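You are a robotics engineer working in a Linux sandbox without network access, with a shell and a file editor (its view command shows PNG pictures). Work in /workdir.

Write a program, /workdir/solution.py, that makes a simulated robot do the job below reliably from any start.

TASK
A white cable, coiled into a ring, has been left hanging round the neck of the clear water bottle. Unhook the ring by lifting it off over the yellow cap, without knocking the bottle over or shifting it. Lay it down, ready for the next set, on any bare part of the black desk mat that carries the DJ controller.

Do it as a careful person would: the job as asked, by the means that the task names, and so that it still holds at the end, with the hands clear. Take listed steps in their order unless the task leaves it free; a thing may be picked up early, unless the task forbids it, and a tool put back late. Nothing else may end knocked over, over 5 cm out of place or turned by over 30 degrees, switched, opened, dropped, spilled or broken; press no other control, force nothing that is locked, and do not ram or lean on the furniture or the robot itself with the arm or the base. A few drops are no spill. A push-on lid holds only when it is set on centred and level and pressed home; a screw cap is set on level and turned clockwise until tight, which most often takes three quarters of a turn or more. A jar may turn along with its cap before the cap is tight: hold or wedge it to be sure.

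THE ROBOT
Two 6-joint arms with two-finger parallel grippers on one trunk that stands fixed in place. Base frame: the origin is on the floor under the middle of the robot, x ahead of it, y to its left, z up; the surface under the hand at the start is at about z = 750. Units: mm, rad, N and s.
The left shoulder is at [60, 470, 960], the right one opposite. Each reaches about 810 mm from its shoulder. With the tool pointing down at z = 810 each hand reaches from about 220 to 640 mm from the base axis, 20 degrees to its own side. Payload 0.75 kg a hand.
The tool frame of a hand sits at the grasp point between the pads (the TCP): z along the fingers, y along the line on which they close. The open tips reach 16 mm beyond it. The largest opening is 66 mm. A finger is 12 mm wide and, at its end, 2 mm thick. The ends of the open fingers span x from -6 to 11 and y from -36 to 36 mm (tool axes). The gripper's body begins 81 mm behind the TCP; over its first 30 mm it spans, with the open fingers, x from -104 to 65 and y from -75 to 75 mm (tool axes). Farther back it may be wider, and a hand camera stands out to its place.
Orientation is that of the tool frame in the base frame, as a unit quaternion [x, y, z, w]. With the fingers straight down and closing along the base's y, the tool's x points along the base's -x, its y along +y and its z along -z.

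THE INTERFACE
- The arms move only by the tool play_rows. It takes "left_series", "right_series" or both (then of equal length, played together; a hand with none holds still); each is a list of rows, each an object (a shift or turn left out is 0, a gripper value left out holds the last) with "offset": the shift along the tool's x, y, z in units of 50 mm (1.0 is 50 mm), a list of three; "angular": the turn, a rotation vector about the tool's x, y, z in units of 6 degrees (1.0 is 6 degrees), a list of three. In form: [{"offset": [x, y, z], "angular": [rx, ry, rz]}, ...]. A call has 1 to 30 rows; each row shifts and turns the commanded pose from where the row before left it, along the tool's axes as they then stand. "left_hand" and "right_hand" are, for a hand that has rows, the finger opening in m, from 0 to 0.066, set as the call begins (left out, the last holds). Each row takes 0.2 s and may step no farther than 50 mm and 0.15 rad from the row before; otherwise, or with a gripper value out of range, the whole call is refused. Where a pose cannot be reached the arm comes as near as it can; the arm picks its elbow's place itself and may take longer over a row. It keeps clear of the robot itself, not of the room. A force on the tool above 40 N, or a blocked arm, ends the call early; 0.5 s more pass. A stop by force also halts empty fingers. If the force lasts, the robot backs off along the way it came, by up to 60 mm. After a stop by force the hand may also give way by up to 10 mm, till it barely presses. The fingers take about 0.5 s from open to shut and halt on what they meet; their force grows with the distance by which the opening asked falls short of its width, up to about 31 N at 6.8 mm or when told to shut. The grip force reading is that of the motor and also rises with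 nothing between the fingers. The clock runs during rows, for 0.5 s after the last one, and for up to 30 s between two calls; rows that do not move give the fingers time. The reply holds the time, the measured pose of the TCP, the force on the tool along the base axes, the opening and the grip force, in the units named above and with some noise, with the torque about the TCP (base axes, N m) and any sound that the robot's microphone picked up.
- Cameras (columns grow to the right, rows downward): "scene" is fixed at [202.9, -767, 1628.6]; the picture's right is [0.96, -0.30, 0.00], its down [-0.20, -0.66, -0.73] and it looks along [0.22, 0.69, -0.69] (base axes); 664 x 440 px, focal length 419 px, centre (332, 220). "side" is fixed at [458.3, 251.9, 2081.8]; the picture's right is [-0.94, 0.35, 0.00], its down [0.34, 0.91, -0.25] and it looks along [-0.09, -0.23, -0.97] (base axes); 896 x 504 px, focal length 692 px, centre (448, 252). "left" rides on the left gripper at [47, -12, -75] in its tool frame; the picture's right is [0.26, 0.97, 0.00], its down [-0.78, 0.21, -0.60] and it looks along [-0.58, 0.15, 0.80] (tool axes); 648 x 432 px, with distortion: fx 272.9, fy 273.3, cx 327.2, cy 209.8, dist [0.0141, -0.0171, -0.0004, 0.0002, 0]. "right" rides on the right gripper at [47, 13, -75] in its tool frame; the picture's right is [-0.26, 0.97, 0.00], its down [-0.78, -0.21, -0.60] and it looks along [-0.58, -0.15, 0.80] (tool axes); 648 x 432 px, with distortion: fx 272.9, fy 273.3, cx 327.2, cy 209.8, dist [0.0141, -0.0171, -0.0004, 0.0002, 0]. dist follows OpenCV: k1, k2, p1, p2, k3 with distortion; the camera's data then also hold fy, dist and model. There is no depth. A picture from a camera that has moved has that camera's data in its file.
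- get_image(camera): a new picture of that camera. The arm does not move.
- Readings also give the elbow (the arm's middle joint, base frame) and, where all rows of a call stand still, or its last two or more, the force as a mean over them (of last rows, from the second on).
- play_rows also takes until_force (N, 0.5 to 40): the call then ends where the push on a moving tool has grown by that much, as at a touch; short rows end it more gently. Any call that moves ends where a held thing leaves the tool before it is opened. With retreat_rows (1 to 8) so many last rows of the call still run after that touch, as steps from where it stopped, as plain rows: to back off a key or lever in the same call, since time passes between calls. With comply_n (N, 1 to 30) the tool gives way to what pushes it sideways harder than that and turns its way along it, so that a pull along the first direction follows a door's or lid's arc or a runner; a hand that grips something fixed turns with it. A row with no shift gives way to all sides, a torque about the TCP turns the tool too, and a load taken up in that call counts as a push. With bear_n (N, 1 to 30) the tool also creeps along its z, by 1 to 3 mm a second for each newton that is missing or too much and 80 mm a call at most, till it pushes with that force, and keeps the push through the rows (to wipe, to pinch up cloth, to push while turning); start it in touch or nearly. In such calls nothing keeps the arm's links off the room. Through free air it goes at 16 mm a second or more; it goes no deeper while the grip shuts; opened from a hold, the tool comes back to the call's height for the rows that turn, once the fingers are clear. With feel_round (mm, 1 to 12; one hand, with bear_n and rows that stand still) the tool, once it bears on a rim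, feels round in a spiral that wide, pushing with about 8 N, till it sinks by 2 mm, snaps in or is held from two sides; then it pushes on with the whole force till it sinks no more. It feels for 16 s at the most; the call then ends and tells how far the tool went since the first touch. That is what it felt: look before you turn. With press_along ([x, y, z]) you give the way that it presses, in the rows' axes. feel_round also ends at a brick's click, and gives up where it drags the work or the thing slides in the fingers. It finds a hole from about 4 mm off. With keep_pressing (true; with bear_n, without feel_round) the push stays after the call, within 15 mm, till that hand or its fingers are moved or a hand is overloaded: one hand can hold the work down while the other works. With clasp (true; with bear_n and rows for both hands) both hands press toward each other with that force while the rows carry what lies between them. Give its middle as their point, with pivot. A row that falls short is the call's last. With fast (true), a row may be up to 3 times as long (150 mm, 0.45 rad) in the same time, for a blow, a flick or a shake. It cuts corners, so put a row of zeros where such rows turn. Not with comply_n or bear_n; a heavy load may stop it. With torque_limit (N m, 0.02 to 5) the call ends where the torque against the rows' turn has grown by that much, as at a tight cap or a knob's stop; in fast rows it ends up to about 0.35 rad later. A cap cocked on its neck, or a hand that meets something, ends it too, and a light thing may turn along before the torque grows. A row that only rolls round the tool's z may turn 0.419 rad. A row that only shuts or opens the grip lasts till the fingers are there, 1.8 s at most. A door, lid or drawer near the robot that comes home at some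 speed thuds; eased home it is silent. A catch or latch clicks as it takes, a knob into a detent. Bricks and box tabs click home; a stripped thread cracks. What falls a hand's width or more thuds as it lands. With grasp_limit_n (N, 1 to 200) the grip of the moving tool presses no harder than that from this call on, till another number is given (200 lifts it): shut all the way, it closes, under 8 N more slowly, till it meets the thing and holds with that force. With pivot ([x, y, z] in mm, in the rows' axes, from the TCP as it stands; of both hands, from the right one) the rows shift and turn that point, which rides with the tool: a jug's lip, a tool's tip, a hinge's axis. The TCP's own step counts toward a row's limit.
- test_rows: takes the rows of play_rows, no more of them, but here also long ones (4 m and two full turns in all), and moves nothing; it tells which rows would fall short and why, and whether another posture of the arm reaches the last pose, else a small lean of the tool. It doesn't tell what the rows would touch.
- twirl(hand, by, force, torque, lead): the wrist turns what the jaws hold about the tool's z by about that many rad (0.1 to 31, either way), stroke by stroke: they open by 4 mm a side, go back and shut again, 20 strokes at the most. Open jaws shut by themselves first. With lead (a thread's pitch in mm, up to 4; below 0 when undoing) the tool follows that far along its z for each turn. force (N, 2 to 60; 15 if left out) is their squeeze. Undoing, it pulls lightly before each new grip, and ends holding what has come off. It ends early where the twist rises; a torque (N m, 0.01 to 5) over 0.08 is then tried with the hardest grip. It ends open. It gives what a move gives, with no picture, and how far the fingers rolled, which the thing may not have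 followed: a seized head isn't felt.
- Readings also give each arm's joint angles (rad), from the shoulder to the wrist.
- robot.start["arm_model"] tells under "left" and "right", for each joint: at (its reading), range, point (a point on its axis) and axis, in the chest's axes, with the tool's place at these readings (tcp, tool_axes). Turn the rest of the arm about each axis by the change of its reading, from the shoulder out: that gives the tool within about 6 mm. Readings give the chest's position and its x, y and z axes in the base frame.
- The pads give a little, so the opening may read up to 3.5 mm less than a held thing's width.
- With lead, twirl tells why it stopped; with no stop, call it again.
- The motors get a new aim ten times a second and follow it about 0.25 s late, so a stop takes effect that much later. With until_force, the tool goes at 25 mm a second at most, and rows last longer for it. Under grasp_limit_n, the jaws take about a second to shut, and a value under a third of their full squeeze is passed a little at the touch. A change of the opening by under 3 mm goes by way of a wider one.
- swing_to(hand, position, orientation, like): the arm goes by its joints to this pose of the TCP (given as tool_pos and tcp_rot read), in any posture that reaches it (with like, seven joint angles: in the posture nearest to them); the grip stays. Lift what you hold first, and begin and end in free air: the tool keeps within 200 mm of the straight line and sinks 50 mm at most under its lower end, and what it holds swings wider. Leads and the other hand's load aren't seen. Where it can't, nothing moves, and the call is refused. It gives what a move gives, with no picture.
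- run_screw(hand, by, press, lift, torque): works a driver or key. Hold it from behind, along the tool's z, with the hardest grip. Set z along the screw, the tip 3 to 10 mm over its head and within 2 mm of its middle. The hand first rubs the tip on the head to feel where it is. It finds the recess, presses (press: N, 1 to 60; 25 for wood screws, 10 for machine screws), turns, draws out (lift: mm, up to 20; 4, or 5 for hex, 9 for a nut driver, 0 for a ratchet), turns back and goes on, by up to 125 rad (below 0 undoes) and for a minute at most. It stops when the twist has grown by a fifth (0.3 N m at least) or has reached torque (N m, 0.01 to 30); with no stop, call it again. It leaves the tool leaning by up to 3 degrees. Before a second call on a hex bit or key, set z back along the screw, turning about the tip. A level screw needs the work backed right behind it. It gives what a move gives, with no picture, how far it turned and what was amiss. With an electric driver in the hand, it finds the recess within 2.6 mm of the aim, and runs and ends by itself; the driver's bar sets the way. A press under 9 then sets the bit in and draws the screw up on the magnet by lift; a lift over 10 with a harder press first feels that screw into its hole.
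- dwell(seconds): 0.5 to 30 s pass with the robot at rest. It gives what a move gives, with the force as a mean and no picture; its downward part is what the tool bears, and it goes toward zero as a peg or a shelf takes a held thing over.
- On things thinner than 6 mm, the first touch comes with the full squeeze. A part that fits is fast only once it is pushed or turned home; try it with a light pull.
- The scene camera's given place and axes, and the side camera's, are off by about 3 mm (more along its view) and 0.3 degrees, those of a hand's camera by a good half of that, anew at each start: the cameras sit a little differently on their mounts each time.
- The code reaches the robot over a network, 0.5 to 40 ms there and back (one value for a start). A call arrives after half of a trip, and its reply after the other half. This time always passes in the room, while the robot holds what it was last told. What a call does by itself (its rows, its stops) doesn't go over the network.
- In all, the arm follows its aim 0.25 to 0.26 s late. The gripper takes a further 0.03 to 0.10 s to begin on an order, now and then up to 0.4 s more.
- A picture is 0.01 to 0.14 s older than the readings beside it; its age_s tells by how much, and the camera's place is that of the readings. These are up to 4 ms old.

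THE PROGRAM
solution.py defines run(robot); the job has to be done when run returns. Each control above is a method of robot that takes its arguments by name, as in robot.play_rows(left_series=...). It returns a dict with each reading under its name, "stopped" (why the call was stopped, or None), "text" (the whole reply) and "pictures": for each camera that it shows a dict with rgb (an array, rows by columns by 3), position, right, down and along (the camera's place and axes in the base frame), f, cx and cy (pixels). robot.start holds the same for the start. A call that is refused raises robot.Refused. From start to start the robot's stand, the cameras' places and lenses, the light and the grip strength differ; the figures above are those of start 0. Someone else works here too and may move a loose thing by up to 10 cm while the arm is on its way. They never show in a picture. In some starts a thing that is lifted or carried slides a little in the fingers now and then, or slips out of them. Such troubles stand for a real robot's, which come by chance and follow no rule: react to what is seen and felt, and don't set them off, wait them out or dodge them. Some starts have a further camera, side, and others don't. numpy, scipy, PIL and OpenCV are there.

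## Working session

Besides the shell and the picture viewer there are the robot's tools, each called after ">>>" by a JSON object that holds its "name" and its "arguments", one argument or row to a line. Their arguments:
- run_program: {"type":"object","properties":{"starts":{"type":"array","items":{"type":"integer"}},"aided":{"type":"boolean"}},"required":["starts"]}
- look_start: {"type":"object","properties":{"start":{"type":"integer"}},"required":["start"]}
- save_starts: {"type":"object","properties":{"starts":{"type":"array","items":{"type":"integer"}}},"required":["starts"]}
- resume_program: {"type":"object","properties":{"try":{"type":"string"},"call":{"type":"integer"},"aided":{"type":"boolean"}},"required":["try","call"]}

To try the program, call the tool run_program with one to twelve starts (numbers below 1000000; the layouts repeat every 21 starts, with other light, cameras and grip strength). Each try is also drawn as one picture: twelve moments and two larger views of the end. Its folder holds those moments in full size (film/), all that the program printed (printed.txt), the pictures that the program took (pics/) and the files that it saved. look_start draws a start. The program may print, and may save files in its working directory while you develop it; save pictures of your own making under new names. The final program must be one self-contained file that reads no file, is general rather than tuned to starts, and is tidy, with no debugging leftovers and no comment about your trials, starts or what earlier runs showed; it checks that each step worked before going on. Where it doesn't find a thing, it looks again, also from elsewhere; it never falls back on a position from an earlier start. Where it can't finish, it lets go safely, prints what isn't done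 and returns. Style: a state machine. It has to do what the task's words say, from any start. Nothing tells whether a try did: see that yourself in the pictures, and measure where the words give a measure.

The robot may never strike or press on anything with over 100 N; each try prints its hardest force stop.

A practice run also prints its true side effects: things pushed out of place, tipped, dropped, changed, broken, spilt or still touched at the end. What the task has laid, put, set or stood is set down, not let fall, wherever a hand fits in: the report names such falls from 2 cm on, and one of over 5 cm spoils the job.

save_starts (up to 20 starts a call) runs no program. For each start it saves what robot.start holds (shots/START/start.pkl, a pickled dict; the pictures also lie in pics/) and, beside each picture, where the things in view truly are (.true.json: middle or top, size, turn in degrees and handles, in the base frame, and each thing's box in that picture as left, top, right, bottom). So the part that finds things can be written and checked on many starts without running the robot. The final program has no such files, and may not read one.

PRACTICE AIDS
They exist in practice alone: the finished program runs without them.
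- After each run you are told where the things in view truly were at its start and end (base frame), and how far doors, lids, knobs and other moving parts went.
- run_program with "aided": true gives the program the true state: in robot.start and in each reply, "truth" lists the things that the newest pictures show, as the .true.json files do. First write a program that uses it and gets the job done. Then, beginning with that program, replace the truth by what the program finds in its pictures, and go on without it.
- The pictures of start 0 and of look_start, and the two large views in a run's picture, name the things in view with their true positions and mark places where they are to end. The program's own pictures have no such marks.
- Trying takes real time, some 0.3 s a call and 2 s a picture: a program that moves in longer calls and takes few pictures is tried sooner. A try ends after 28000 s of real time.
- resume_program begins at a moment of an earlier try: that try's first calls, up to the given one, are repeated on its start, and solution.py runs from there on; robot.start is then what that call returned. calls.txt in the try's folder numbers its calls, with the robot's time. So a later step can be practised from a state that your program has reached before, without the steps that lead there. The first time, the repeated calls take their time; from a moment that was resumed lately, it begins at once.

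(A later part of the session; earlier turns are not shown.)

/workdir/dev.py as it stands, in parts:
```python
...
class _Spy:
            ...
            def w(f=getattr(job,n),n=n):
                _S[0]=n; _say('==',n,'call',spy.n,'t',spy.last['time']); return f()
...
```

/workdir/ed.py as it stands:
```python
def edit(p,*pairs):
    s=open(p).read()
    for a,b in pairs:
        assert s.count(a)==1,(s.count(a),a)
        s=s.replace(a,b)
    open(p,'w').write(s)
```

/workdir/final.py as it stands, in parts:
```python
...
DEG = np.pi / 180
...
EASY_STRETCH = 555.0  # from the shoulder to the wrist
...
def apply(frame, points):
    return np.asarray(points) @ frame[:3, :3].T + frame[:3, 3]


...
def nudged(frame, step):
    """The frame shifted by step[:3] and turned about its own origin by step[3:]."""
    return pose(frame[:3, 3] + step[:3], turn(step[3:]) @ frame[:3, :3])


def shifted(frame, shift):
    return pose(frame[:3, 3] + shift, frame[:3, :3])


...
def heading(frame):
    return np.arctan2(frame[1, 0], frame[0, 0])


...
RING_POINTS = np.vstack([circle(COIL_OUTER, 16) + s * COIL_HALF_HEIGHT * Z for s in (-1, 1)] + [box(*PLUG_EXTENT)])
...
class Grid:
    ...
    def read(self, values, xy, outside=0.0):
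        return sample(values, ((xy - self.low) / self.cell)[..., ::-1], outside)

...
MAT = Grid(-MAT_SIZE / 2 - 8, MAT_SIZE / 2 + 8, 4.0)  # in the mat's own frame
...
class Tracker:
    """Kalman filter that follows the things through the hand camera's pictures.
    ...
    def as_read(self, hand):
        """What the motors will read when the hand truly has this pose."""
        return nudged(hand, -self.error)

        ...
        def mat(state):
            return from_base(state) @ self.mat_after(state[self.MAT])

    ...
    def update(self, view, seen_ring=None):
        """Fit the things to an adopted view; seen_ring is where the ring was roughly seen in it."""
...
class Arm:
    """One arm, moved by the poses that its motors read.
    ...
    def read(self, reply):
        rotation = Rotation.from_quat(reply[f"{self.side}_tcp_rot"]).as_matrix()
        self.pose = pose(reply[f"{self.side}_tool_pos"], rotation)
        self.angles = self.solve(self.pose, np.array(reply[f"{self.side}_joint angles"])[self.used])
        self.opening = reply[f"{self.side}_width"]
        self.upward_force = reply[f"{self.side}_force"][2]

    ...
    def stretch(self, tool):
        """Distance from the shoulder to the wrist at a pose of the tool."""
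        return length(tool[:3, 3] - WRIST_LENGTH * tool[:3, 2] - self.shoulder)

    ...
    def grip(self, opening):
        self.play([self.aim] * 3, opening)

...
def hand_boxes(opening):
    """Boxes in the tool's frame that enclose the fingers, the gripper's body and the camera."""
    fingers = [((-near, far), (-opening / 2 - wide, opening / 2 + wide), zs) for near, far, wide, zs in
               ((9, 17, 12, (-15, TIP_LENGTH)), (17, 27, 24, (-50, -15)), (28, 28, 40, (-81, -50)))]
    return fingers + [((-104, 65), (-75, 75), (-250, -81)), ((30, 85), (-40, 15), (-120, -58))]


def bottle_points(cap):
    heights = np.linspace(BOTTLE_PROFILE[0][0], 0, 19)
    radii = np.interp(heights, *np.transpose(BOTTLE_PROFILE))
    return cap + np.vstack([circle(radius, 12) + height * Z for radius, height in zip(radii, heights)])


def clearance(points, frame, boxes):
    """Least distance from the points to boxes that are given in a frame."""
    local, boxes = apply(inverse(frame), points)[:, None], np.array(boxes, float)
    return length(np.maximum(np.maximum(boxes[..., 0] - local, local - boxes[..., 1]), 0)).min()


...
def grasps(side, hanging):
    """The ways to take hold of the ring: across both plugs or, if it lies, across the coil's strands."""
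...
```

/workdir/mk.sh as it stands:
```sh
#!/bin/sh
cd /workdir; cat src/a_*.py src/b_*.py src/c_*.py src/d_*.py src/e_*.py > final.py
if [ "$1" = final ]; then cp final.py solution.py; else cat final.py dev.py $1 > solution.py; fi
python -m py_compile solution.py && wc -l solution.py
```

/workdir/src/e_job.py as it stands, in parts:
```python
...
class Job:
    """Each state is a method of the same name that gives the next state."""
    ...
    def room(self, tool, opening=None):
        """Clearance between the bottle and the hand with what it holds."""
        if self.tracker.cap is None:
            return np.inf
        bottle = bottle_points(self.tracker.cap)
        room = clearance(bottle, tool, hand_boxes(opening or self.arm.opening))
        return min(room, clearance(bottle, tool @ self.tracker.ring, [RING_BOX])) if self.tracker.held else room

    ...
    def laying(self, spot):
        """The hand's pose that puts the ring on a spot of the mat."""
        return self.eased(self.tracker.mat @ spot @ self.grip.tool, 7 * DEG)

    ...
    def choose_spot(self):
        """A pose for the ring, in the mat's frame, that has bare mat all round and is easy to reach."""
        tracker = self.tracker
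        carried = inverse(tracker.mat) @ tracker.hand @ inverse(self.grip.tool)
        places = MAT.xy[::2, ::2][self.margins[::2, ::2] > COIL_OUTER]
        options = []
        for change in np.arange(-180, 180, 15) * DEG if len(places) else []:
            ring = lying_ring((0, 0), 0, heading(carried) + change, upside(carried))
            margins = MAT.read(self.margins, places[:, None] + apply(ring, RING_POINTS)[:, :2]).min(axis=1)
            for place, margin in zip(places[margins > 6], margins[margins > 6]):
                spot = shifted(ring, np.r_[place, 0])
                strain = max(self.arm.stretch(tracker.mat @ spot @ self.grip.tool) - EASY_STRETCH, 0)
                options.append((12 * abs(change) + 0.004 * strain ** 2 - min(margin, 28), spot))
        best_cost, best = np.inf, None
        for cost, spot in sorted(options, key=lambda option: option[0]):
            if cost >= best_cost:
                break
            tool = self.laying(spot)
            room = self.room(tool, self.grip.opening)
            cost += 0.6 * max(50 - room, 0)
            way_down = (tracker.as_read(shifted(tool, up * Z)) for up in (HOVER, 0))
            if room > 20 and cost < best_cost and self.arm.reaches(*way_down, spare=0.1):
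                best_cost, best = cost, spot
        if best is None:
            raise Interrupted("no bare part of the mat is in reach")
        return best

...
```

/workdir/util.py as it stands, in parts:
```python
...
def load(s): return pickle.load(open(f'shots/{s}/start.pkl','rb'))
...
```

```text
truly, at the start (base frame, mm): coiled cable middle [393.0, 100.0, 906.0], turned 1.0 degrees; desk mat middle [364.0, -287.0, 751.0], turned -90.0 degrees; lid middle [370.0, 100.0, 960.0], turned -90.0 degrees; water bottle middle [370.0, 100.0, 856.0], turned -90.0 degrees; left bass knob middle [328.0, -266.0, 794.0], turned to -0.0 degrees (shut -140.0, open 140.0); left filter knob middle [305.0, -266.0, 794.0], turned to -0.0 degrees (shut -140.0, open 140.0); headphone level knob middle [326.0, -292.0, 793.0], turned to -0.0 degrees (shut -140.0, open 140.0); left treble knob middle [350.0, -267.0, 794.0], turned to -0.0 degrees (shut -140.0, open 140.0); main level knob middle [283.0, -292.0, 793.0], turned to 50.0 degrees (shut -140.0, open 140.0); right bass knob middle [327.0, -318.0, 794.0], turned to -0.0 degrees (shut -140.0, open 140.0); right filter knob middle [305.0, -318.0, 794.0], turned to -0.0 degrees (shut -140.0, open 140.0); browse knob middle [368.0, -293.0, 794.0], turned to -0.0 degrees (shut 0.0, open 360.0); left channel fader middle [285.0, -267.0, 792.0], slid to 36.0 (shut 0.0, open 36.0); right treble knob middle [350.0, -319.0, 794.0], turned to -0.0 degrees (shut -140.0, open 140.0); left gain knob middle [373.0, -267.0, 794.0], turned to 40.0 degrees (shut -140.0, open 140.0); left listen key middle [305.0, -283.0, 787.0], slid to -0.0 (shut 0.0, open 2.0)
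truly, at the end (base frame, mm): coiled cable middle [282.0, -78.0, 760.0], turned 0.0 degrees; desk mat middle [364.0, -287.0, 751.0], turned -90.0 degrees; lid middle [370.0, 100.0, 960.0], turned -90.0 degrees; water bottle middle [370.0, 100.0, 856.0], turned -90.0 degrees; slim mixer right fader middle [263.0, -536.0, 792.0], slid to 4.1 (shut 0.0, open 42.0); slim mixer crossfader middle [238.0, -524.0, 792.0], slid to 36.0 (shut 0.0, open 36.0); fifth sample pad middle [245.0, -629.0, 774.0], slid to -0.0 (shut 0.0, open 2.0); fourth bank key middle [255.0, -600.0, 773.0], slid to -0.0 (shut 0.0, open 2.0); sixth sample pad middle [225.0, -655.0, 774.0], slid to -0.0 (shut 0.0, open 2.0); speaker volume down key middle [327.0, -738.0, 817.0], slid to -0.0 (shut 0.0, open 2.0); third bank key middle [268.0, -610.0, 773.0], slid to -0.0 (shut 0.0, open 2.0); first sample pad middle [269.0, -647.0, 774.0], slid to -0.0 (shut 0.0, open 2.0); second bank key middle [282.0, -620.0, 774.0], slid to -0.0 (shut 0.0, open 2.0); speaker volume up key middle [317.0, -751.0, 817.0], slid to -0.0 (shut 0.0, open 2.0); second sample pad middle [249.0, -673.0, 774.0], slid to -0.0 (shut 0.0, open 2.0); first bank key middle [295.0, -630.0, 774.0], slid to -0.0 (shut 0.0, open 2.0)
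truly, parts that move: left bass knob turns from -140 (shut) to 140 (open) degrees: -0 at the start, -0 to -0 on the way, 0 at the end; left filter knob turns from -140 (shut) to 140 (open) degrees: -0 at the start, -0 to -0 on the way, 0 at the end; headphone level knob turns from -140 (shut) to 140 (open) degrees: -0 at the start, -0 to -0 on the way, -0 at the end; left treble knob turns from -140 (shut) to 140 (open) degrees: -0 at the start, -0 to -0 on the way, 0 at the end; main level knob turns from -140 (shut) to 140 (open) degrees: 50 at the start, 50 to 50 on the way, 50 at the end; right bass knob turns from -140 (shut) to 140 (open) degrees: -0 at the start, -0 to -0 on the way, -0 at the end; right filter knob turns from -140 (shut) to 140 (open) degrees: -0 at the start, -0 to -0 on the way, -0 at the end; browse knob turns from 0 (shut) to 360 (open) degrees: -0 at the start, -0 to -0 on the way, -0 at the end
The ring lies on the bare mat.

start 20808: the program ran to its end; ended at 84 s after 69 calls; force stops 0; side effects: none; picture: runs/018_start20808/film.png
truly, at the start (base frame, mm): coiled cable middle [443.0, 200.0, 906.0], turned 1.0 degrees; desk mat middle [414.0, -187.0, 751.0], turned -90.0 degrees; lid middle [420.0, 200.0, 960.0], turned -90.0 degrees; left filter knob middle [355.0, -166.0, 794.0], turned to -0.0 degrees (shut -140.0, open 140.0); left channel fader middle [335.0, -167.0, 792.0], slid to 36.0 (shut 0.0, open 36.0); main level knob middle [333.0, -192.0, 793.0], turned to 50.0 degrees (shut -140.0, open 140.0); left deck fourth pad middle [318.0, -138.0, 787.0], slid to -0.0 (shut 0.0, open 2.0); crossfader middle [281.0, -171.0, 792.0], slid to 0.8 (shut 0.0, open 42.0); left bass knob middle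 [378.0, -166.0, 794.0], turned to -0.0 degrees (shut -140.0, open 140.0); left deck third pad middle [318.0, -119.0, 787.0], slid to -0.0 (shut 0.0, open 2.0); left beat key middle [284.0, -134.0, 787.0], slid to -0.0 (shut 0.0, open 2.0); left deck second pad middle [318.0, -99.0, 787.0], slid to -0.0 (shut 0.0, open 2.0); left jog wheel middle [379.0, -102.0, 793.0], turned to -0.0 degrees (shut 0.0, open 360.0); headphone level knob middle [376.0, -192.0, 793.0], turned to -0.0 degrees (shut -140.0, open 140.0); left cue key middle [284.0, -108.0, 787.0], slid to -0.0 (shut 0.0, open 2.0); left listen key middle [355.0, -183.0, 787.0], slid to -0.0 (shut 0.0, open 2.0)
truly, at the end (base frame, mm): coiled cable middle [348.0, 15.0, 760.0], turned 2.0 degrees; desk mat middle [415.0, -187.0, 751.0], turned -90.0 degrees; lid middle [420.0, 200.0, 960.0], turned -90.0 degrees; water bottle middle [420.0, 200.0, 856.0], turned -90.0 degrees; speaker power key middle [349.0, -676.0, 817.0], slid to -0.0 (shut 0.0, open 2.0); speaker pairing key middle [358.0, -663.0, 817.0], slid to -0.0 (shut 0.0, open 2.0); speaker volume up key middle [368.0, -651.0, 817.0], slid to -0.0 (shut 0.0, open 2.0); speaker volume down key middle [377.0, -638.0, 817.0], slid to -0.0 (shut 0.0, open 2.0); eighth sample pad middle [235.0, -606.0, 774.0], slid to -0.0 (shut 0.0, open 2.0); pad controller shift key middle [210.0, -624.0, 773.0], slid to -0.0 (shut 0.0, open 2.0); pad controller tap key middle [224.0, -634.0, 773.0], slid to -0.0 (shut 0.0, open 2.0); pad controller mute key middle [237.0, -644.0, 773.0], slid to -0.0 (shut 0.0, open 2.0); fourth sample pad middle [260.0, -625.0, 774.0], slid to -0.0 (shut 0.0, open 2.0); loop length knob middle [269.0, -669.0, 779.0], turned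 to 0.0 degrees (shut -140.0, open 140.0); pad controller stop key middle [250.0, -654.0, 773.0], slid to -0.0 (shut 0.0, open 2.0); seventh sample pad middle [255.0, -580.0, 774.0], slid to -0.0 (shut 0.0, open 2.0)
truly, parts that move: left filter knob turns from -140 (shut) to 140 (open) degrees: -0 at the start, -0 to -0 on the way, 0 at the end; left channel fader slides from 0 (shut) to 36 (open) mm: 36 at the start, 36 to 36 on the way, 36 at the end; main level knob turns from -140 (shut) to 140 (open) degrees: 50 at the start, 50 to 50 on the way, 50 at the end; left deck fourth pad slides from 0 (shut) to 2 (open) mm: -0 at the start, -0 to -0 on the way, -0 at the end; crossfader slides from 0 (shut) to 42 (open) mm: 0.8 at the start, 0.8 to 0.8 on the way, 0.8 at the end; left bass knob turns from -140 (shut) to 140 (open) degrees: -0 at the start, -0 to -0 on the way, 0 at the end; left deck third pad slides from 0 (shut) to 2 (open) mm: -0 at the start, -0 to -0 on the way, -0 at the end; left beat key slides from 0 (shut) to 2 (open) mm: -0 at the start, -0 to -0 on the way, -0 at the end
The ring lies on the bare mat.

start 20909: the program ran to its end; ended at 86 s after 68 calls; force stops 0; side effects: none; picture: runs/018_start20909/film.png
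truly, at the start (base frame, mm): coiled cable middle [393.0, 150.0, 906.0], turned 1.0 degrees; desk mat middle [364.0, -237.0, 751.0], turned -90.0 degrees; lid middle [370.0, 150.0, 960.0], turned -90.0 degrees; water bottle middle [370.0, 150.0, 856.0], turned -90.0 degrees; record player volume knob middle [520.0, 178.0, 808.0], turned to -140.0 degrees (shut -140.0, open 140.0); left filter knob middle [305.0, -216.0, 794.0], turned to -0.0 degrees (shut -140.0, open 140.0); record player start key middle [520.0, 215.0, 802.0], slid to -0.0 (shut 0.0, open 2.0); left bass knob middle [328.0, -216.0, 794.0], turned to -0.0 degrees (shut -140.0, open 140.0); left channel fader middle [285.0, -217.0, 792.0], slid to 36.0 (shut 0.0, open 36.0); main level knob middle [283.0, -242.0, 793.0], turned to 50.0 degrees (shut -140.0, open 140.0); headphone level knob middle [326.0, -242.0, 793.0], turned to -0.0 degrees (shut -140.0, open 140.0); left treble knob middle [350.0, -217.0, 794.0], turned to -0.0 degrees (shut -140.0, open 140.0); left jog wheel middle [329.0, -152.0, 793.0], turned to -0.0 degrees (shut 0.0, open 360.0); left deck fourth pad middle [268.0, -188.0, 787.0], slid to -0.0 (shut 0.0, open 2.0); right filter knob middle [305.0, -268.0, 794.0], turned to -0.0 degrees (shut -140.0, open 140.0); left listen key middle [305.0, -233.0, 787.0], slid to -0.0 (shut 0.0, open 2.0)
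truly, at the end (base frame, mm): coiled cable middle [292.0, -33.0, 760.0], turned 0.0 degrees; desk mat middle [365.0, -236.0, 751.0], turned -90.0 degrees; lid middle [370.0, 150.0, 960.0], turned -90.0 degrees; water bottle middle [370.0, 150.0, 856.0], turned -90.0 degrees; speaker volume down key middle [327.0, -688.0, 817.0], slid to -0.0 (shut 0.0, open 2.0); speaker volume up key middle [318.0, -701.0, 817.0], slid to -0.0 (shut 0.0, open 2.0); speaker pairing key middle [308.0, -713.0, 817.0], slid to -0.0 (shut 0.0, open 2.0); speaker power key middle [299.0, -726.0, 817.0], slid to -0.0 (shut 0.0, open 2.0); sixth sample pad middle [225.0, -605.0, 774.0], slid to -0.0 (shut 0.0, open 2.0); second sample pad middle [249.0, -623.0, 774.0], slid to -0.0 (shut 0.0, open 2.0); seventh sample pad middle [205.0, -630.0, 774.0], slid to -0.0 (shut 0.0, open 2.0); third sample pad middle [229.0, -649.0, 774.0], slid to -0.0 (shut 0.0, open 2.0); fifth sample pad middle [245.0, -579.0, 774.0], slid to -0.0 (shut 0.0, open 2.0); first sample pad middle [269.0, -597.0, 774.0], slid to -0.0 (shut 0.0, open 2.0); roll mode key middle [273.0, -641.0, 774.0], slid to -0.0 (shut 0.0, open 2.0); eighth sample pad middle [185.0, -656.0, 774.0], slid to -0.0 (shut 0.0, open 2.0)
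truly, parts that move: record player volume knob turns from -140 (shut) to 140 (open) degrees: -140 at the start, -140 to -140 on the way, -140 at the end; left filter knob turns from -140 (shut) to 140 (open) degrees: -0 at the start, -0 to -0 on the way, 0 at the end; record player start key slides from 0 (shut) to 2 (open) mm: -0 at the start, -0 to -0 on the way, -0 at the end; left bass knob turns from -140 (shut) to 140 (open) degrees: -0 at the start, -0 to -0 on the way, 0 at the end; left channel fader slides from 0 (shut) to 36 (open) mm: 36 at the start, 36 to 36 on the way, 36 at the end; main level knob turns from -140 (shut) to 140 (open) degrees: 50 at the start, 50 to 50 on the way, 50 at the end; headphone level knob turns from -140 (shut) to 140 (open) degrees: -0 at the start, -0 to -0 on the way, -0 at the end; left treble knob turns from -140 (shut) to 140 (open) degrees: -0 at the start, -0 to -0 on the way, 0 at the end
The ring lies on the bare mat.

start 21010: the program ran to its end; ended at 86 s after 67 calls; force stops 0; side effects: none; picture: runs/018_start21010/film.png
truly, at the start (base frame, mm): coiled cable middle [393.0, 100.0, 906.0], turned 1.0 degrees; desk mat middle [364.0, -287.0, 751.0], turned -90.0 degrees; lid middle [370.0, 100.0, 960.0], turned -90.0 degrees; water bottle middle [370.0, 100.0, 856.0], turned -90.0 degrees; left jog wheel middle [329.0, -202.0, 793.0], turned to -0.0 degrees (shut 0.0, open 360.0); left deck first pad middle [269.0, -180.0, 787.0], slid to -0.0 (shut 0.0, open 2.0); left tempo fader middle [252.0, -158.0, 791.0], slid to 18.0 (shut 0.0, open 36.0); left deck second pad middle [268.0, -199.0, 787.0], slid to -0.0 (shut 0.0, open 2.0); left deck third pad middle [268.0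, -219.0, 787.0], slid to -0.0 (shut 0.0, open 2.0); left pad mode key middle [253.0, -180.0, 787.0], slid to -0.0 (shut 0.0, open 2.0); left filter knob middle [305.0, -266.0, 794.0], turned to -0.0 degrees (shut -140.0, open 140.0); left bass knob middle [328.0, -266.0, 794.0], turned to -0.0 degrees (shut -140.0, open 140.0); left deck fourth pad middle [268.0, -238.0, 787.0], slid to -0.0 (shut 0.0, open 2.0); left channel fader middle [285.0, -267.0, 792.0], slid to 36.0 (shut 0.0, open 36.0); left play key middle [235.0, -182.0, 787.0], slid to -0.0 (shut 0.0, open 2.0); left treble knob middle [350.0, -267.0, 794.0], turned to -0.0 degrees (shut -140.0, open 140.0)
truly, at the end (base frame, mm): coiled cable middle [293.0, -82.0, 760.0], turned 3.0 degrees; desk mat middle [365.0, -287.0, 751.0], turned -90.0 degrees; lid middle [370.0, 100.0, 960.0], turned -90.0 degrees; water bottle middle [370.0, 100.0, 856.0], turned -90.0 degrees; slim mixer right fader middle [263.0, -536.0, 792.0], slid to 4.2 (shut 0.0, open 42.0); slim mixer crossfader middle [239.0, -524.0, 792.0], slid to 36.0 (shut 0.0, open 36.0); fifth sample pad middle [245.0, -629.0, 774.0], slid to -0.0 (shut 0.0, open 2.0); speaker volume down key middle [327.0, -738.0, 817.0], slid to -0.0 (shut 0.0, open 2.0); sixth sample pad middle [225.0, -655.0, 774.0], slid to -0.0 (shut 0.0, open 2.0); fourth bank key middle [255.0, -600.0, 773.0], slid to -0.0 (shut 0.0, open 2.0); third bank key middle [269.0, -610.0, 773.0], slid to -0.0 (shut 0.0, open 2.0); speaker volume up key middle [318.0, -751.0, 817.0], slid to -0.0 (shut 0.0, open 2.0); first sample pad middle [269.0, -647.0, 774.0], slid to -0.0 (shut 0.0, open 2.0); second bank key middle [282.0, -620.0, 774.0], slid to -0.0 (shut 0.0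, open 2.0); second sample pad middle [249.0, -673.0, 774.0], slid to -0.0 (shut 0.0, open 2.0); speaker pairing key middle [308.0, -763.0, 817.0], slid to -0.0 (shut 0.0, open 2.0)
truly, parts that move: left jog wheel turns from 0 (shut) to 360 (open) degrees: -0 at the start, -0 to -0 on the way, -0 at the end; left deck first pad slides from 0 (shut) to 2 (open) mm: -0 at the start, -0 to -0 on the way, -0 at the end; left tempo fader slides from 0 (shut) to 36 (open) mm: 18 at the start, 18 to 18 on the way, 18 at the end; left deck second pad slides from 0 (shut) to 2 (open) mm: -0 at the start, -0 to -0 on the way, -0 at the end; left deck third pad slides from 0 (shut) to 2 (open) mm: -0 at the start, -0 to -0 on the way, -0 at the end; left pad mode key slides from 0 (shut) to 2 (open) mm: -0 at the start, -0 to -0 on the way, -0 at the end; left filter knob turns from -140 (shut) to 140 (open) degrees: -0 at the start, -0 to -0 on the way, -0 at the end; left bass knob turns from -140 (shut) to 140 (open) degrees: -0 at the start, -0 to -0 on the way, -0 at the end
The ring lies on the bare mat.

start 21111: the program ran to its end; ended at 87 s after 74 calls; force stops 0; side effects: none; picture: runs/018_start21111/film.png
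truly, at the start (base frame, mm): coiled cable middle [443.0, 200.0, 906.0], turned 1.0 degrees; desk mat middle [414.0, -187.0, 751.0], turned -90.0 degrees; lid middle [420.0, 200.0, 960.0], turned -90.0 degrees; left channel fader middle [335.0, -167.0, 792.0], slid to 36.0 (shut 0.0, open 36.0); main level knob middle [333.0, -192.0, 793.0], turned to 50.0 degrees (shut -140.0, open 140.0); left filter knob middle [355.0, -166.0, 794.0], turned to -0.0 degrees (shut -140.0, open 140.0); crossfader middle [281.0, -171.0, 792.0], slid to 0.8 (shut 0.0, open 42.0); left deck fourth pad middle [318.0, -138.0, 787.0], slid to -0.0 (shut 0.0, open 2.0); left bass knob middle [378.0, -166.0, 794.0], turned to -0.0 degrees (shut -140.0, open 140.0); right channel fader middle [335.0, -216.0, 792.0], slid to 36.0 (shut 0.0, open 36.0); left beat key middle [284.0, -134.0, 787.0], slid to -0.0 (shut 0.0, open 2.0); left deck third pad middle [318.0, -119.0, 787.0], slid to -0.0 (shut 0.0, open 2.0); right filter knob middle [355.0, -218.0, 794.0], turned to -0.0 degrees (shut -140.0, open 140.0); headphone level knob middle [376.0, -192.0, 793.0], turned to -0.0 degrees (shut -140.0, open 140.0); left listen key middle [355.0, -183.0, 787.0], slid to -0.0 (shut 0.0, open 2.0); left cue key middle [284.0, -108.0, 787.0], slid to -0.0 (shut 0.0, open 2.0)
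truly, at the end (base frame, mm): coiled cable middle [344.0, 4.0, 760.0], turned 1.0 degrees; desk mat middle [415.0, -187.0, 751.0], turned -90.0 degrees; lid middle [420.0, 200.0, 960.0], turned -90.0 degrees; water bottle middle [420.0, 200.0, 856.0], turned -90.0 degrees; speaker power key middle [349.0, -676.0, 817.0], slid to -0.0 (shut 0.0, open 2.0); speaker pairing key middle [358.0, -663.0, 817.0], slid to -0.0 (shut 0.0, open 2.0); speaker volume up key middle [367.0, -651.0, 817.0], slid to -0.0 (shut 0.0, open 2.0); pad controller shift key middle [210.0, -624.0, 773.0], slid to -0.0 (shut 0.0, open 2.0); eighth sample pad middle [235.0, -606.0, 774.0], slid to -0.0 (shut 0.0, open 2.0); pad controller tap key middle [223.0, -634.0, 773.0], slid to -0.0 (shut 0.0, open 2.0); speaker volume down key middle [377.0, -638.0, 817.0], slid to -0.0 (shut 0.0, open 2.0); pad controller mute key middle [237.0, -644.0, 773.0], slid to -0.0 (shut 0.0, open 2.0); fourth sample pad middle [259.0, -625.0, 774.0], slid to -0.0 (shut 0.0, open 2.0); loop length knob middle [269.0, -669.0, 779.0], turned to 0.0 degrees (shut -140.0, open 140.0); pad controller stop key middle [250.0, -654.0, 773.0], slid to -0.0 (shut 0.0, open 2.0); seventh sample pad middle [255.0, -580.0, 774.0], slid to -0.0 (shut 0.0, open 2.0)
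truly, parts that move: left channel fader slides from 0 (shut) to 36 (open) mm: 36 at the start, 36 to 36 on the way, 36 at the end; main level knob turns from -140 (shut) to 140 (open) degrees: 50 at the start, 50 to 50 on the way, 50 at the end; left filter knob turns from -140 (shut) to 140 (open) degrees: -0 at the start, -0 to -0 on the way, -0 at the end; crossfader slides from 0 (shut) to 42 (open) mm: 0.8 at the start, 0.8 to 0.8 on the way, 0.8 at the end; left deck fourth pad slides from 0 (shut) to 2 (open) mm: -0 at the start, -0 to -0 on the way, -0 at the end; left bass knob turns from -140 (shut) to 140 (open) degrees: -0 at the start, -0 to -0 on the way, -0 at the end; right channel fader slides from 0 (shut) to 36 (open) mm: 36 at the start, 36 to 36 on the way, 36 at the end; left beat key slides from 0 (shut) to 2 (open) mm: -0 at the start, -0 to -0 on the way, -0 at the end
The ring lies on the bare mat.

start 21212: the program ran to its end; ended at 85 s after 68 calls; force stops 0; side effects: none; picture: runs/018_start21212/film.png
truly, at the start (base frame, mm): coiled cable middle [393.0, 150.0, 906.0], turned 1.0 degrees; desk mat middle [364.0, -237.0, 751.0], turned -90.0 degrees; lid middle [370.0, 150.0, 960.0], turned -90.0 degrees; water bottle middle [370.0, 150.0, 856.0], turned -90.0 degrees; left filter knob middle [305.0, -216.0, 794.0], turned to -0.0 degrees (shut -140.0, open 140.0); left jog wheel middle [329.0, -152.0, 793.0], turned to -0.0 degrees (shut 0.0, open 360.0); left bass knob middle [328.0, -216.0, 794.0], turned to -0.0 degrees (shut -140.0, open 140.0); left channel fader middle [285.0, -217.0, 792.0], slid to 36.0 (shut 0.0, open 36.0); left treble knob middle [350.0, -217.0, 794.0], turned to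 -0.0 degrees (shut -140.0, open 140.0); main level knob middle [283.0, -242.0, 793.0], turned to 50.0 degrees (shut -140.0, open 140.0); headphone level knob middle [326.0, -242.0, 793.0], turned to -0.0 degrees (shut -140.0, open 140.0); left deck third pad middle [268.0, -169.0, 787.0], slid to -0.0 (shut 0.0, open 2.0); left deck fourth pad middle [268.0, -188.0, 787.0], slid to -0.0 (shut 0.0, open 2.0); left deck second pad middle [268.0, -149.0, 787.0], slid to -0.0 (shut 0.0, open 2.0); left gain knob middle [373.0, -217.0, 794.0], turned to 40.0 degrees (shut -140.0, open 140.0); left listen key middle [305.0, -233.0, 787.0], slid to -0.0 (shut 0.0, open 2.0)
truly, at the end (base frame, mm): coiled cable middle [288.0, -39.0, 760.0], turned 4.0 degrees; desk mat middle [365.0, -237.0, 751.0], turned -90.0 degrees; lid middle [370.0, 150.0, 960.0], turned -90.0 degrees; water bottle middle [370.0, 150.0, 856.0], turned -90.0 degrees; speaker volume down key middle [327.0, -688.0, 817.0], slid to -0.0 (shut 0.0, open 2.0); speaker volume up key middle [318.0, -701.0, 817.0], slid to -0.0 (shut 0.0, open 2.0); speaker pairing key middle [308.0, -713.0, 817.0], slid to -0.0 (shut 0.0, open 2.0); speaker power key middle [299.0, -726.0, 817.0], slid to -0.0 (shut 0.0, open 2.0); sixth sample pad middle [225.0, -605.0, 774.0], slid to -0.0 (shut 0.0, open 2.0); second sample pad middle [249.0, -623.0, 774.0], slid to -0.0 (shut 0.0, open 2.0); seventh sample pad middle [205.0, -630.0, 774.0], slid to -0.0 (shut 0.0, open 2.0); third sample pad middle [229.0, -649.0, 774.0], slid to -0.0 (shut 0.0, open 2.0); fifth sample pad middle [245.0, -579.0, 774.0], slid to -0.0 (shut 0.0, open 2.0); first sample pad middle [269.0, -597.0, 774.0], slid to -0.0 (shut 0.0, open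 2.0); roll mode key middle [273.0, -641.0, 774.0], slid to -0.0 (shut 0.0, open 2.0); cues mode key middle [253.0, -667.0, 774.0], slid to -0.0 (shut 0.0, open 2.0)
truly, parts that move: left filter knob turns from -140 (shut) to 140 (open) degrees: -0 at the start, -0 to -0 on the way, -0 at the end; left jog wheel turns from 0 (shut) to 360 (open) degrees: -0 at the start, -0 to -0 on the way, -0 at the end; left bass knob turns from -140 (shut) to 140 (open) degrees: -0 at the start, -0 to -0 on the way, -0 at the end; left channel fader slides from 0 (shut) to 36 (open) mm: 36 at the start, 36 to 36 on the way, 36 at the end; left treble knob turns from -140 (shut) to 140 (open) degrees: -0 at the start, -0 to -0 on the way, -0 at the end; main level knob turns from -140 (shut) to 140 (open) degrees: 50 at the start, 50 to 50 on the way, 50 at the end; headphone level knob turns from -140 (shut) to 140 (open) degrees: -0 at the start, -0 to -0 on the way, -0 at the end; left deck third pad slides from 0 (shut) to 2 (open) mm: -0 at the start, -0 to -0 on the way, -0 at the end
The ring lies on the bare mat.
```

```bash
cd /workdir && python summ.py 'runs/018*' | cut -c1-200; for r in runs/018*; do echo ${r#runs/018_} $(grep -h "  spot" $r/trace.txt) $(sed -n '/== verify/,/== withdraw/p' $r/trace.txt | grep -o " ring \[.*\]" | cut -c1-50); done; python - <<'E'
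import cv2,numpy as np,glob
ims=[]
for s in (21111,20707,21212):
    import pickle
    D=pickle.load(open('/workdir/runs/018_start%d/log.pkl'%s,'rb'))
    d=[d for d in D['log'] if d['state']=='verify'][0]
    im=cv2.imdecode(d['pic']['rgb'],1)[...,::-1]; ims.append((255*(im/255.)**0.6).astype(np.uint8))
cv2.imwrite('/workdir/m.png',np.hstack(ims))
E
```

```text
018_start20101 two [0.69 0.58] m0.47 r0.41 c0.38 F 33 w [34.0 34.0] inhand [-57 -1 -3 1 -7 -0] d [0 0 0 1 1 1] rel [760]  
018_start20202 two [0.66 0.57] m0.42 r0.37 c0.29 F 31 w [33.8 33.8] inhand [-58 -2 -7 2 -7 -1] d [1 1 1 1 1 1] rel [766]  
018_start20303 two [0.65 0.57] m0.35 r0.32 c0.35 F 26 w [32.6 33.8] inhand [-56 -0 -9 1 -8 -1] d [4 1 7 1 6 2] rel [763]  
018_start20404 two [0.64 0.56] m0.44 r0.39 c0.36 F 30 w [33.9 33.9] inhand [-59 1 -6 -0 -8 0] d [1 0 1 1 2 0] rel [767]  
018_start20505 two [0.59 0.51] m0.35 r0.27 c0.33 F 25 w [33.9 34.2] inhand [-57 -1 -10 2 -8 -1] d [2 1 5 1 4 2] rel [769]  
018_start20606 two [0.65 0.56] m0.40 r0.38 c0.36 F 24 w [33.9 33.9] inhand [-59 1 -6 -1 -8 0] d [1 0 1 1 1 0] rel [765]  
018_start20707 two [0.68 0.54] m0.42 r0.39 c0.37 F 28 w [34.1 34.1] inhand [-59 2 -4 -1 -7 1] d [1 1 3 1 2 1] rel [759]  
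018_start20808 two [0.61 0.53] m0.44 r0.36 c0.30 F 24 w [33.9 33.9] inhand [-59 0 -6 0 -7 -0] d [1 1 4 1 5 2] rel [765]  
018_start20909 two [0.67 0.55] m0.35 r0.33 c0.31 F 28 w [33.0 33.0] inhand [-58 -1 -10 2 -7 -3] d [2 1 1 1 2 1] rel [772]  
018_start21010 two [0.65 0.55] m0.41 r0.35 c0.34 F 33 w [33.9 33.9] inhand [-59 0 -5 0 -8 0] d [2 1 1 1 2 1] rel [768]  
018_start21111 two [0.62 0.54] m0.37 r0.35 c0.32 F 25 w [33.8 33.8] inhand [-58 -2 -10 2 -9 -1] d [1 1 2 1 3 2] rel [770]  
018_start21212 two [0.63 0.54] m0.38 r0.37 c0.35 F 28 w [33.8 33.8] inhand [-58 -1 -6 1 -7 -0] d [1 1 6 1 7 2] rel [762]  
start20101 spot [271.5 -70.9] [-0.1 0. 0. ] margin 28 ring [273.7 -76.6 759.9] [-0.8 -0.9 3. ]
start20202 spot [318.2 10.1] [1.5 0. 0. ] margin 28 ring [322. 13.7 761.2] [0.1 0.7 5. ]
start20303 spot [270.4 -26.4] [1.4 0. 0. ] margin 28 ring [271.9 -28.3 760.9] [2.5 0. 4.2]
start20404 spot [269.3 -70.6] [0.8 0. 0. ] margin 28 ring [271.6 -71.5 762.5] [ 2.3 -0.9 4.2]
start20505 spot [320.3 15.2] [1.6 0. 0. ] margin 28 ring [322.6 13.6 762.2] [ 2.6 -1.6 5. ]
start20606 spot [269.4 -27.1] [1.4 0. 0. ] margin 30 ring [272.5 -30.7 760.2] [2. 0.7 5. ]
start20707 spot [262. -76.5] [1.9 0. 0. ] margin 28 ring [263.6 -76.6 760.3] [ 1.5 -0. 4.5]
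start20808 spot [320.9 11.4] [2.2 0. 0. ] margin 28 ring [322.1 11.9 762.7] [2.4 0.6 4.7]
start20909 spot [267.3 -30.9] [1.2 0. 0. ] margin 32 ring [268.7 -34.3 761.8] [ 0.4 -0.2 5.4]
start21010 spot [274.1 -80.4] [2. 0. 0.] margin 32 ring [274. -84. 761.] [ 3.4 -1.5 3.4]
start21111 spot [319.8 6.9] [1.9 0. 0. ] margin 28 ring [322.7 5.5 761.7] [ 1.5 -0.5 4.7]
start21212 spot [264.7 -33.1] [1.1 0. 0. ] margin 28 ring [269.5 -36. 762.1] [ 3.1 -1.2 3.4]
```

View /workdir/m.png

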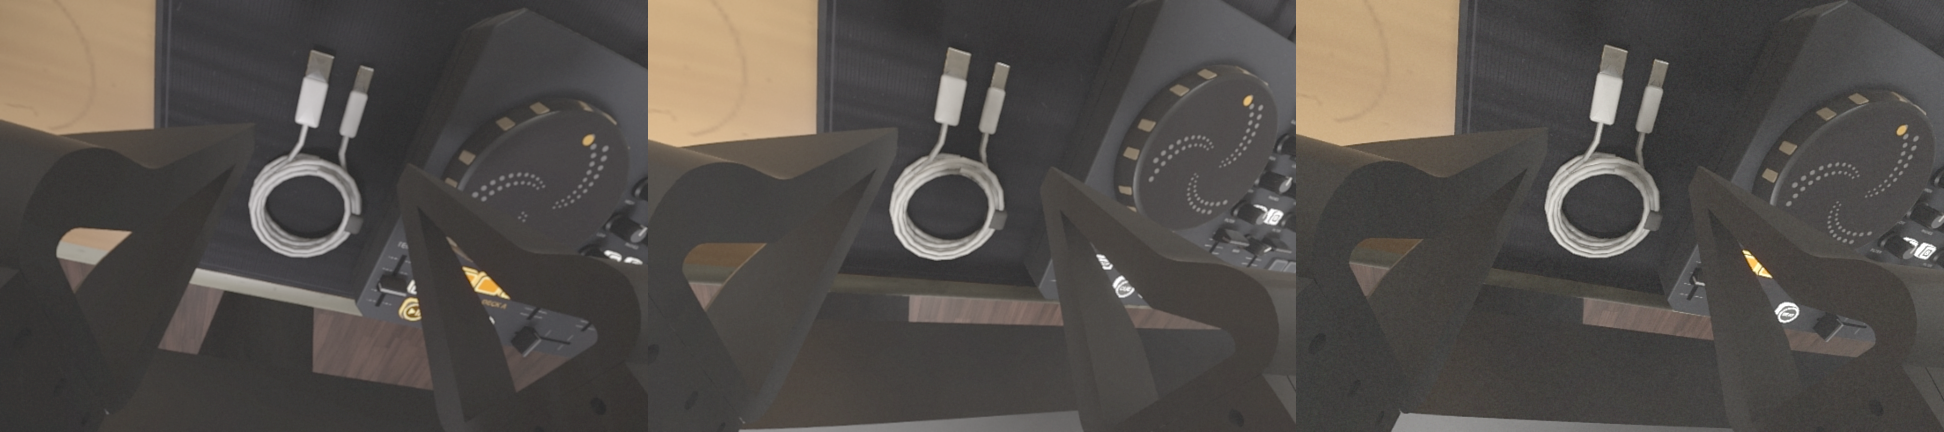

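```bash
cd /workdir && cat > t_room.py <<'E'
import pickle,glob,sys,numpy as np
import final as F
from final import *
np.set_printoptions(suppress=True,precision=0,linewidth=200)
for r in sorted(glob.glob('runs/018*'))[:12]:
    D=pickle.load(open(r+'/log.pkl','rb')); d=[d for d in D['log'] if d['state']=='lay'][-1]; t=d['tracker']
    hand=nudged(t['reading'],t['error']); hand=shifted(hand,-14*Z); b=bottle_points(t['cap'])
    sp=D['spot']
    print(r[9:], 'rel',(apply(t['mat'],sp[:3,3])-t['cap'])[:2],'room',np.array([clearance(b,shifted(hand,dy*Y),hand_boxes(56)) for dy in (0,8,16,24)]),'margin',np.array([MAT.read(D['margins'],apply(shifted(sp,dy*Y),RING_POINTS)[None,:,:2]).min() for dy in (0,8,16,24)]))
E
python t_room.py
```

```text
start20101 rel [-100. -169.] room [46. 38. 30. 22.] margin [28. 20. 12.  4.]
start20202 rel [-101. -187.] room [75. 67. 59. 51.] margin [28. 28. 28. 24.]
start20303 rel [ -99. -164.] room [52. 44. 36. 28.] margin [28. 20. 12.  4.]
start20404 rel [-100. -173.] room [49. 41. 33. 25.] margin [28. 28. 20. 12.]
start20505 rel [-100. -182.] room [70. 62. 54. 46.] margin [28. 28. 24. 16.]
start20606 rel [ -99. -177.] room [65. 57. 49. 41.] margin [30. 28. 20. 12.]
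start20707 rel [-108. -178.] room [51. 44. 36. 28.] margin [28. 28. 22. 14.]
start20808 rel [ -97. -187.] room [73. 65. 57. 49.] margin [28. 28. 25. 17.]
start20909 rel [-102. -180.] room [70. 62. 54. 46.] margin [32. 29. 21. 13.]
start21010 rel [ -98. -177.] room [52. 44. 36. 28.] margin [32. 28. 20. 12.]
start21111 rel [-100. -192.] room [81. 73. 65. 57.] margin [28. 28. 28. 28.]
start21212 rel [-108. -182.] room [62. 54. 47. 39.] margin [28. 28. 24. 16.]
```

```bash
cd /workdir && python - <<'E'
from ed import edit
edit('src/e_job.py',
('''            margins = MAT.read(self.margins, places[:, None] + apply(ring, RING_POINTS)[:, :2]).min(axis=1)
            for place, margin in zip(places[margins > 6], margins[margins > 6]):
                spot = shifted(ring, np.r_[place, 0])
                strain = max(self.arm.stretch(tracker.mat @ spot @ self.grip.tool) - EASY_STRETCH, 0)
                options.append((12 * abs(change) + 0.004 * strain ** 2 - min(margin, 28), spot))
''','''            margins = MAT.read(self.margins, places[:, None] + apply(ring, RING_POINTS)[:, :2])
            fits = margins.min(axis=1) > 6
            for place, margin in zip(places[fits], margins[fits]):
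                spot = shifted(ring, np.r_[place, 0])
                strain = max(self.arm.stretch(tracker.mat @ spot @ self.grip.tool) - EASY_STRETCH, 0)
                crowding = np.mean(np.maximum(50 - margin, 0) ** 3) ** (1 / 3)
                options.append((12 * abs(change) + 0.004 * strain ** 2 + 1.5 * crowding, spot))
'''),
("cost += 0.6 * max(50 - room, 0)","cost += 0.6 * max(40 - room, 0)"))
E
./mk.sh && cat > t_room.py <<'E'
import pickle,glob,sys,numpy as np,time
from final import *
np.set_printoptions(suppress=True,precision=0,linewidth=200)
class R:
    def test_rows(s,**k): return {'text':''}
for r in sorted(glob.glob('runs/018*')+glob.glob('runs/011*')):
    D=pickle.load(open(r+'/log.pkl','rb')); d=[d for d in D['log'] if d['state']=='unhook'][-1]
    rob=R(); rob.start=D['start']; j=Job.__new__(Job); j.arm=Arm(rob,'left'); j.arm.read(d['read']); j.tracker=Tracker.__new__(Tracker); j.tracker.__dict__.update(d['tracker']); j.margins=D['margins']
    j.grip=min(grasps(1,True),key=lambda g:g.cost); t=j.tracker
    t0=time.process_time(); sp=j.choose_spot(); tool=j.laying(sp); w=t.mat@sp
    print(r[9:], 'old',(apply(t.mat,D['spot'][:3,3])-t.cap)[:2],'new',(w[:3,3]-t.cap)[:2],'yaw %.0f'%(heading(w)/DEG),'room %.0f margin %.0f stretch %.0f cpu %.1f'%(j.room(tool,56),j.margin(apply(sp,RING_POINTS)),j.arm.stretch(t.as_read(w@j.grip.tool)),time.process_time()-t0))
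E
python t_room.py
```

```text
1373 solution.py
start1001 old [-108. -186.] new [ -84. -178.] yaw 1 room 68 margin 36 stretch 555 cpu 0.2
start10010 old [-100. -178.] new [ -84. -186.] yaw 2 room 69 margin 44 stretch 563 cpu 0.3
start11011 old [-107. -176.] new [ -91. -176.] yaw 2 room 51 margin 36 stretch 599 cpu 0.2
start12012 old [-100. -187.] new [ -44. -179.] yaw 1 room 66 margin 36 stretch 560 cpu 0.1
start2002 old [-107. -176.] new [ -91. -184.] yaw 0 room 61 margin 40 stretch 607 cpu 0.1
start3003 old [-101. -186.] new [ -45. -178.] yaw 1 room 66 margin 36 stretch 559 cpu 0.1
start4004 old [-100. -178.] new [ -84. -186.] yaw 2 room 69 margin 40 stretch 563 cpu 0.2
start5005 old [-107. -177.] new [ -91. -177.] yaw 1 room 51 margin 36 stretch 601 cpu 0.1
start6006 old [-100. -187.] new [ -44. -179.] yaw 2 room 64 margin 36 stretch 563 cpu 0.1
start7007 old [-108. -180.] new [ -84. -180.] yaw 2 room 67 margin 40 stretch 558 cpu 0.2
start8008 old [-108. -176.] new [ -92. -176.] yaw 1 room 51 margin 36 stretch 600 cpu 0.1
start9009 old [-100. -195.] new [ -76. -187.] yaw 3 room 75 margin 36 stretch 547 cpu 0.1
start20101 old [-100. -169.] new [ -84. -177.] yaw -0 room 54 margin 37 stretch 606 cpu 0.2
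start20202 old [-101. -187.] new [ -61. -179.] yaw 1 room 69 margin 40 stretch 551 cpu 0.1
start20303 old [ -99. -164.] new [ -83. -172.] yaw 1 room 61 margin 36 stretch 553 cpu 0.2
start20404 old [-101. -172.] new [ -85. -172.] yaw 1 room 49 margin 33 stretch 597 cpu 0.2
start20505 old [-101. -181.] new [ -53. -172.] yaw 2 room 59 margin 36 stretch 561 cpu 0.2
start20606 old [ -99. -177.] new [ -67. -185.] yaw 1 room 67 margin 40 stretch 567 cpu 0.2
start20707 old [-108. -178.] new [ -92. -178.] yaw 2 room 52 margin 38 stretch 595 cpu 0.2
start20808 old [ -98. -186.] new [ -66. -178.] yaw 2 room 66 margin 36 stretch 546 cpu 0.2
start20909 old [-102. -180.] new [ -78. -180.] yaw 1 room 66 margin 36 stretch 561 cpu 0.1
start21010 old [ -98. -176.] new [ -90. -176.] yaw 2 room 51 margin 37 stretch 603 cpu 0.2
start21111 old [-101. -192.] new [ -77. -183.] yaw 2 room 72 margin 44 stretch 553 cpu 0.2
start21212 old [-110. -180.] new [ -94. -180.] yaw 1 room 63 margin 36 stretch 566 cpu 0.2
```

```bash
cd /workdir && python - <<'E'
from ed import edit
edit('src/e_job.py',("0.004 * strain ** 2 + 1.5 * crowding","0.006 * strain ** 2 + crowding"),("np.maximum(50 - margin, 0)","np.maximum(45 - margin, 0)"))
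E
./mk.sh && python t_room.py | cut -c1-100
```

```text
1373 solution.py
start1001 old [-108. -186.] new [ -92. -178.] yaw 1 room 68 margin 36 stretch 551 cpu 0.3
start10010 old [-100. -178.] new [ -84. -186.] yaw 2 room 69 margin 44 stretch 563 cpu 0.4
start11011 old [-107. -176.] new [ -99. -168.] yaw 2 room 43 margin 28 stretch 588 cpu 0.2
start12012 old [-100. -187.] new [ -44. -179.] yaw 1 room 66 margin 36 stretch 560 cpu 0.2
start2002 old [-107. -176.] new [ -99. -176.] yaw 0 room 53 margin 33 stretch 596 cpu 0.2
start3003 old [-101. -186.] new [ -53. -178.] yaw 1 room 69 margin 36 stretch 554 cpu 0.2
start4004 old [-100. -178.] new [ -84. -186.] yaw 2 room 69 margin 40 stretch 563 cpu 0.3
start5005 old [-107. -177.] new [ -99. -177.] yaw 1 room 52 margin 36 stretch 598 cpu 0.3
start6006 old [-100. -187.] new [ -60. -179.] yaw 2 room 69 margin 36 stretch 553 cpu 0.2
start7007 old [-108. -180.] new [ -92. -180.] yaw 2 room 69 margin 40 stretch 554 cpu 0.3
start8008 old [-108. -176.] new [-100. -168.] yaw 1 room 43 margin 28 stretch 589 cpu 0.2
start9009 old [-100. -195.] new [ -76. -187.] yaw 3 room 75 margin 36 stretch 547 cpu 0.2
start20101 old [-100. -169.] new [-100. -169.] yaw -0 room 47 margin 28 stretch 592 cpu 0.2
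start20202 old [-101. -187.] new [ -61. -179.] yaw 1 room 69 margin 40 stretch 551 cpu 0.2
start20303 old [ -99. -164.] new [ -83. -172.] yaw 1 room 61 margin 36 stretch 553 cpu 0.3
start20404 old [-101. -172.] new [-101. -164.] yaw 1 room 41 margin 28 stretch 583 cpu 0.2
start20505 old [-101. -181.] new [ -53. -172.] yaw 2 room 59 margin 36 stretch 561 cpu 0.2
start20606 old [ -99. -177.] new [ -75. -185.] yaw 1 room 69 margin 40 stretch 563 cpu 0.2
start20707 old [-108. -178.] new [-100. -170.] yaw 2 room 45 margin 31 stretch 585 cpu 0.2
start20808 old [ -98. -186.] new [ -66. -178.] yaw 2 room 66 margin 36 stretch 546 cpu 0.2
start20909 old [-102. -180.] new [ -86. -180.] yaw 1 room 68 margin 38 stretch 557 cpu 0.2
start21010 old [ -98. -176.] new [ -98. -168.] yaw 2 room 43 margin 28 stretch 592 cpu 0.3
start21111 old [-101. -192.] new [ -77. -183.] yaw 2 room 72 margin 44 stretch 553 cpu 0.2
start21212 old [-110. -180.] new [ -94. -180.] yaw 1 room 63 margin 36 stretch 566 cpu 0.3
```

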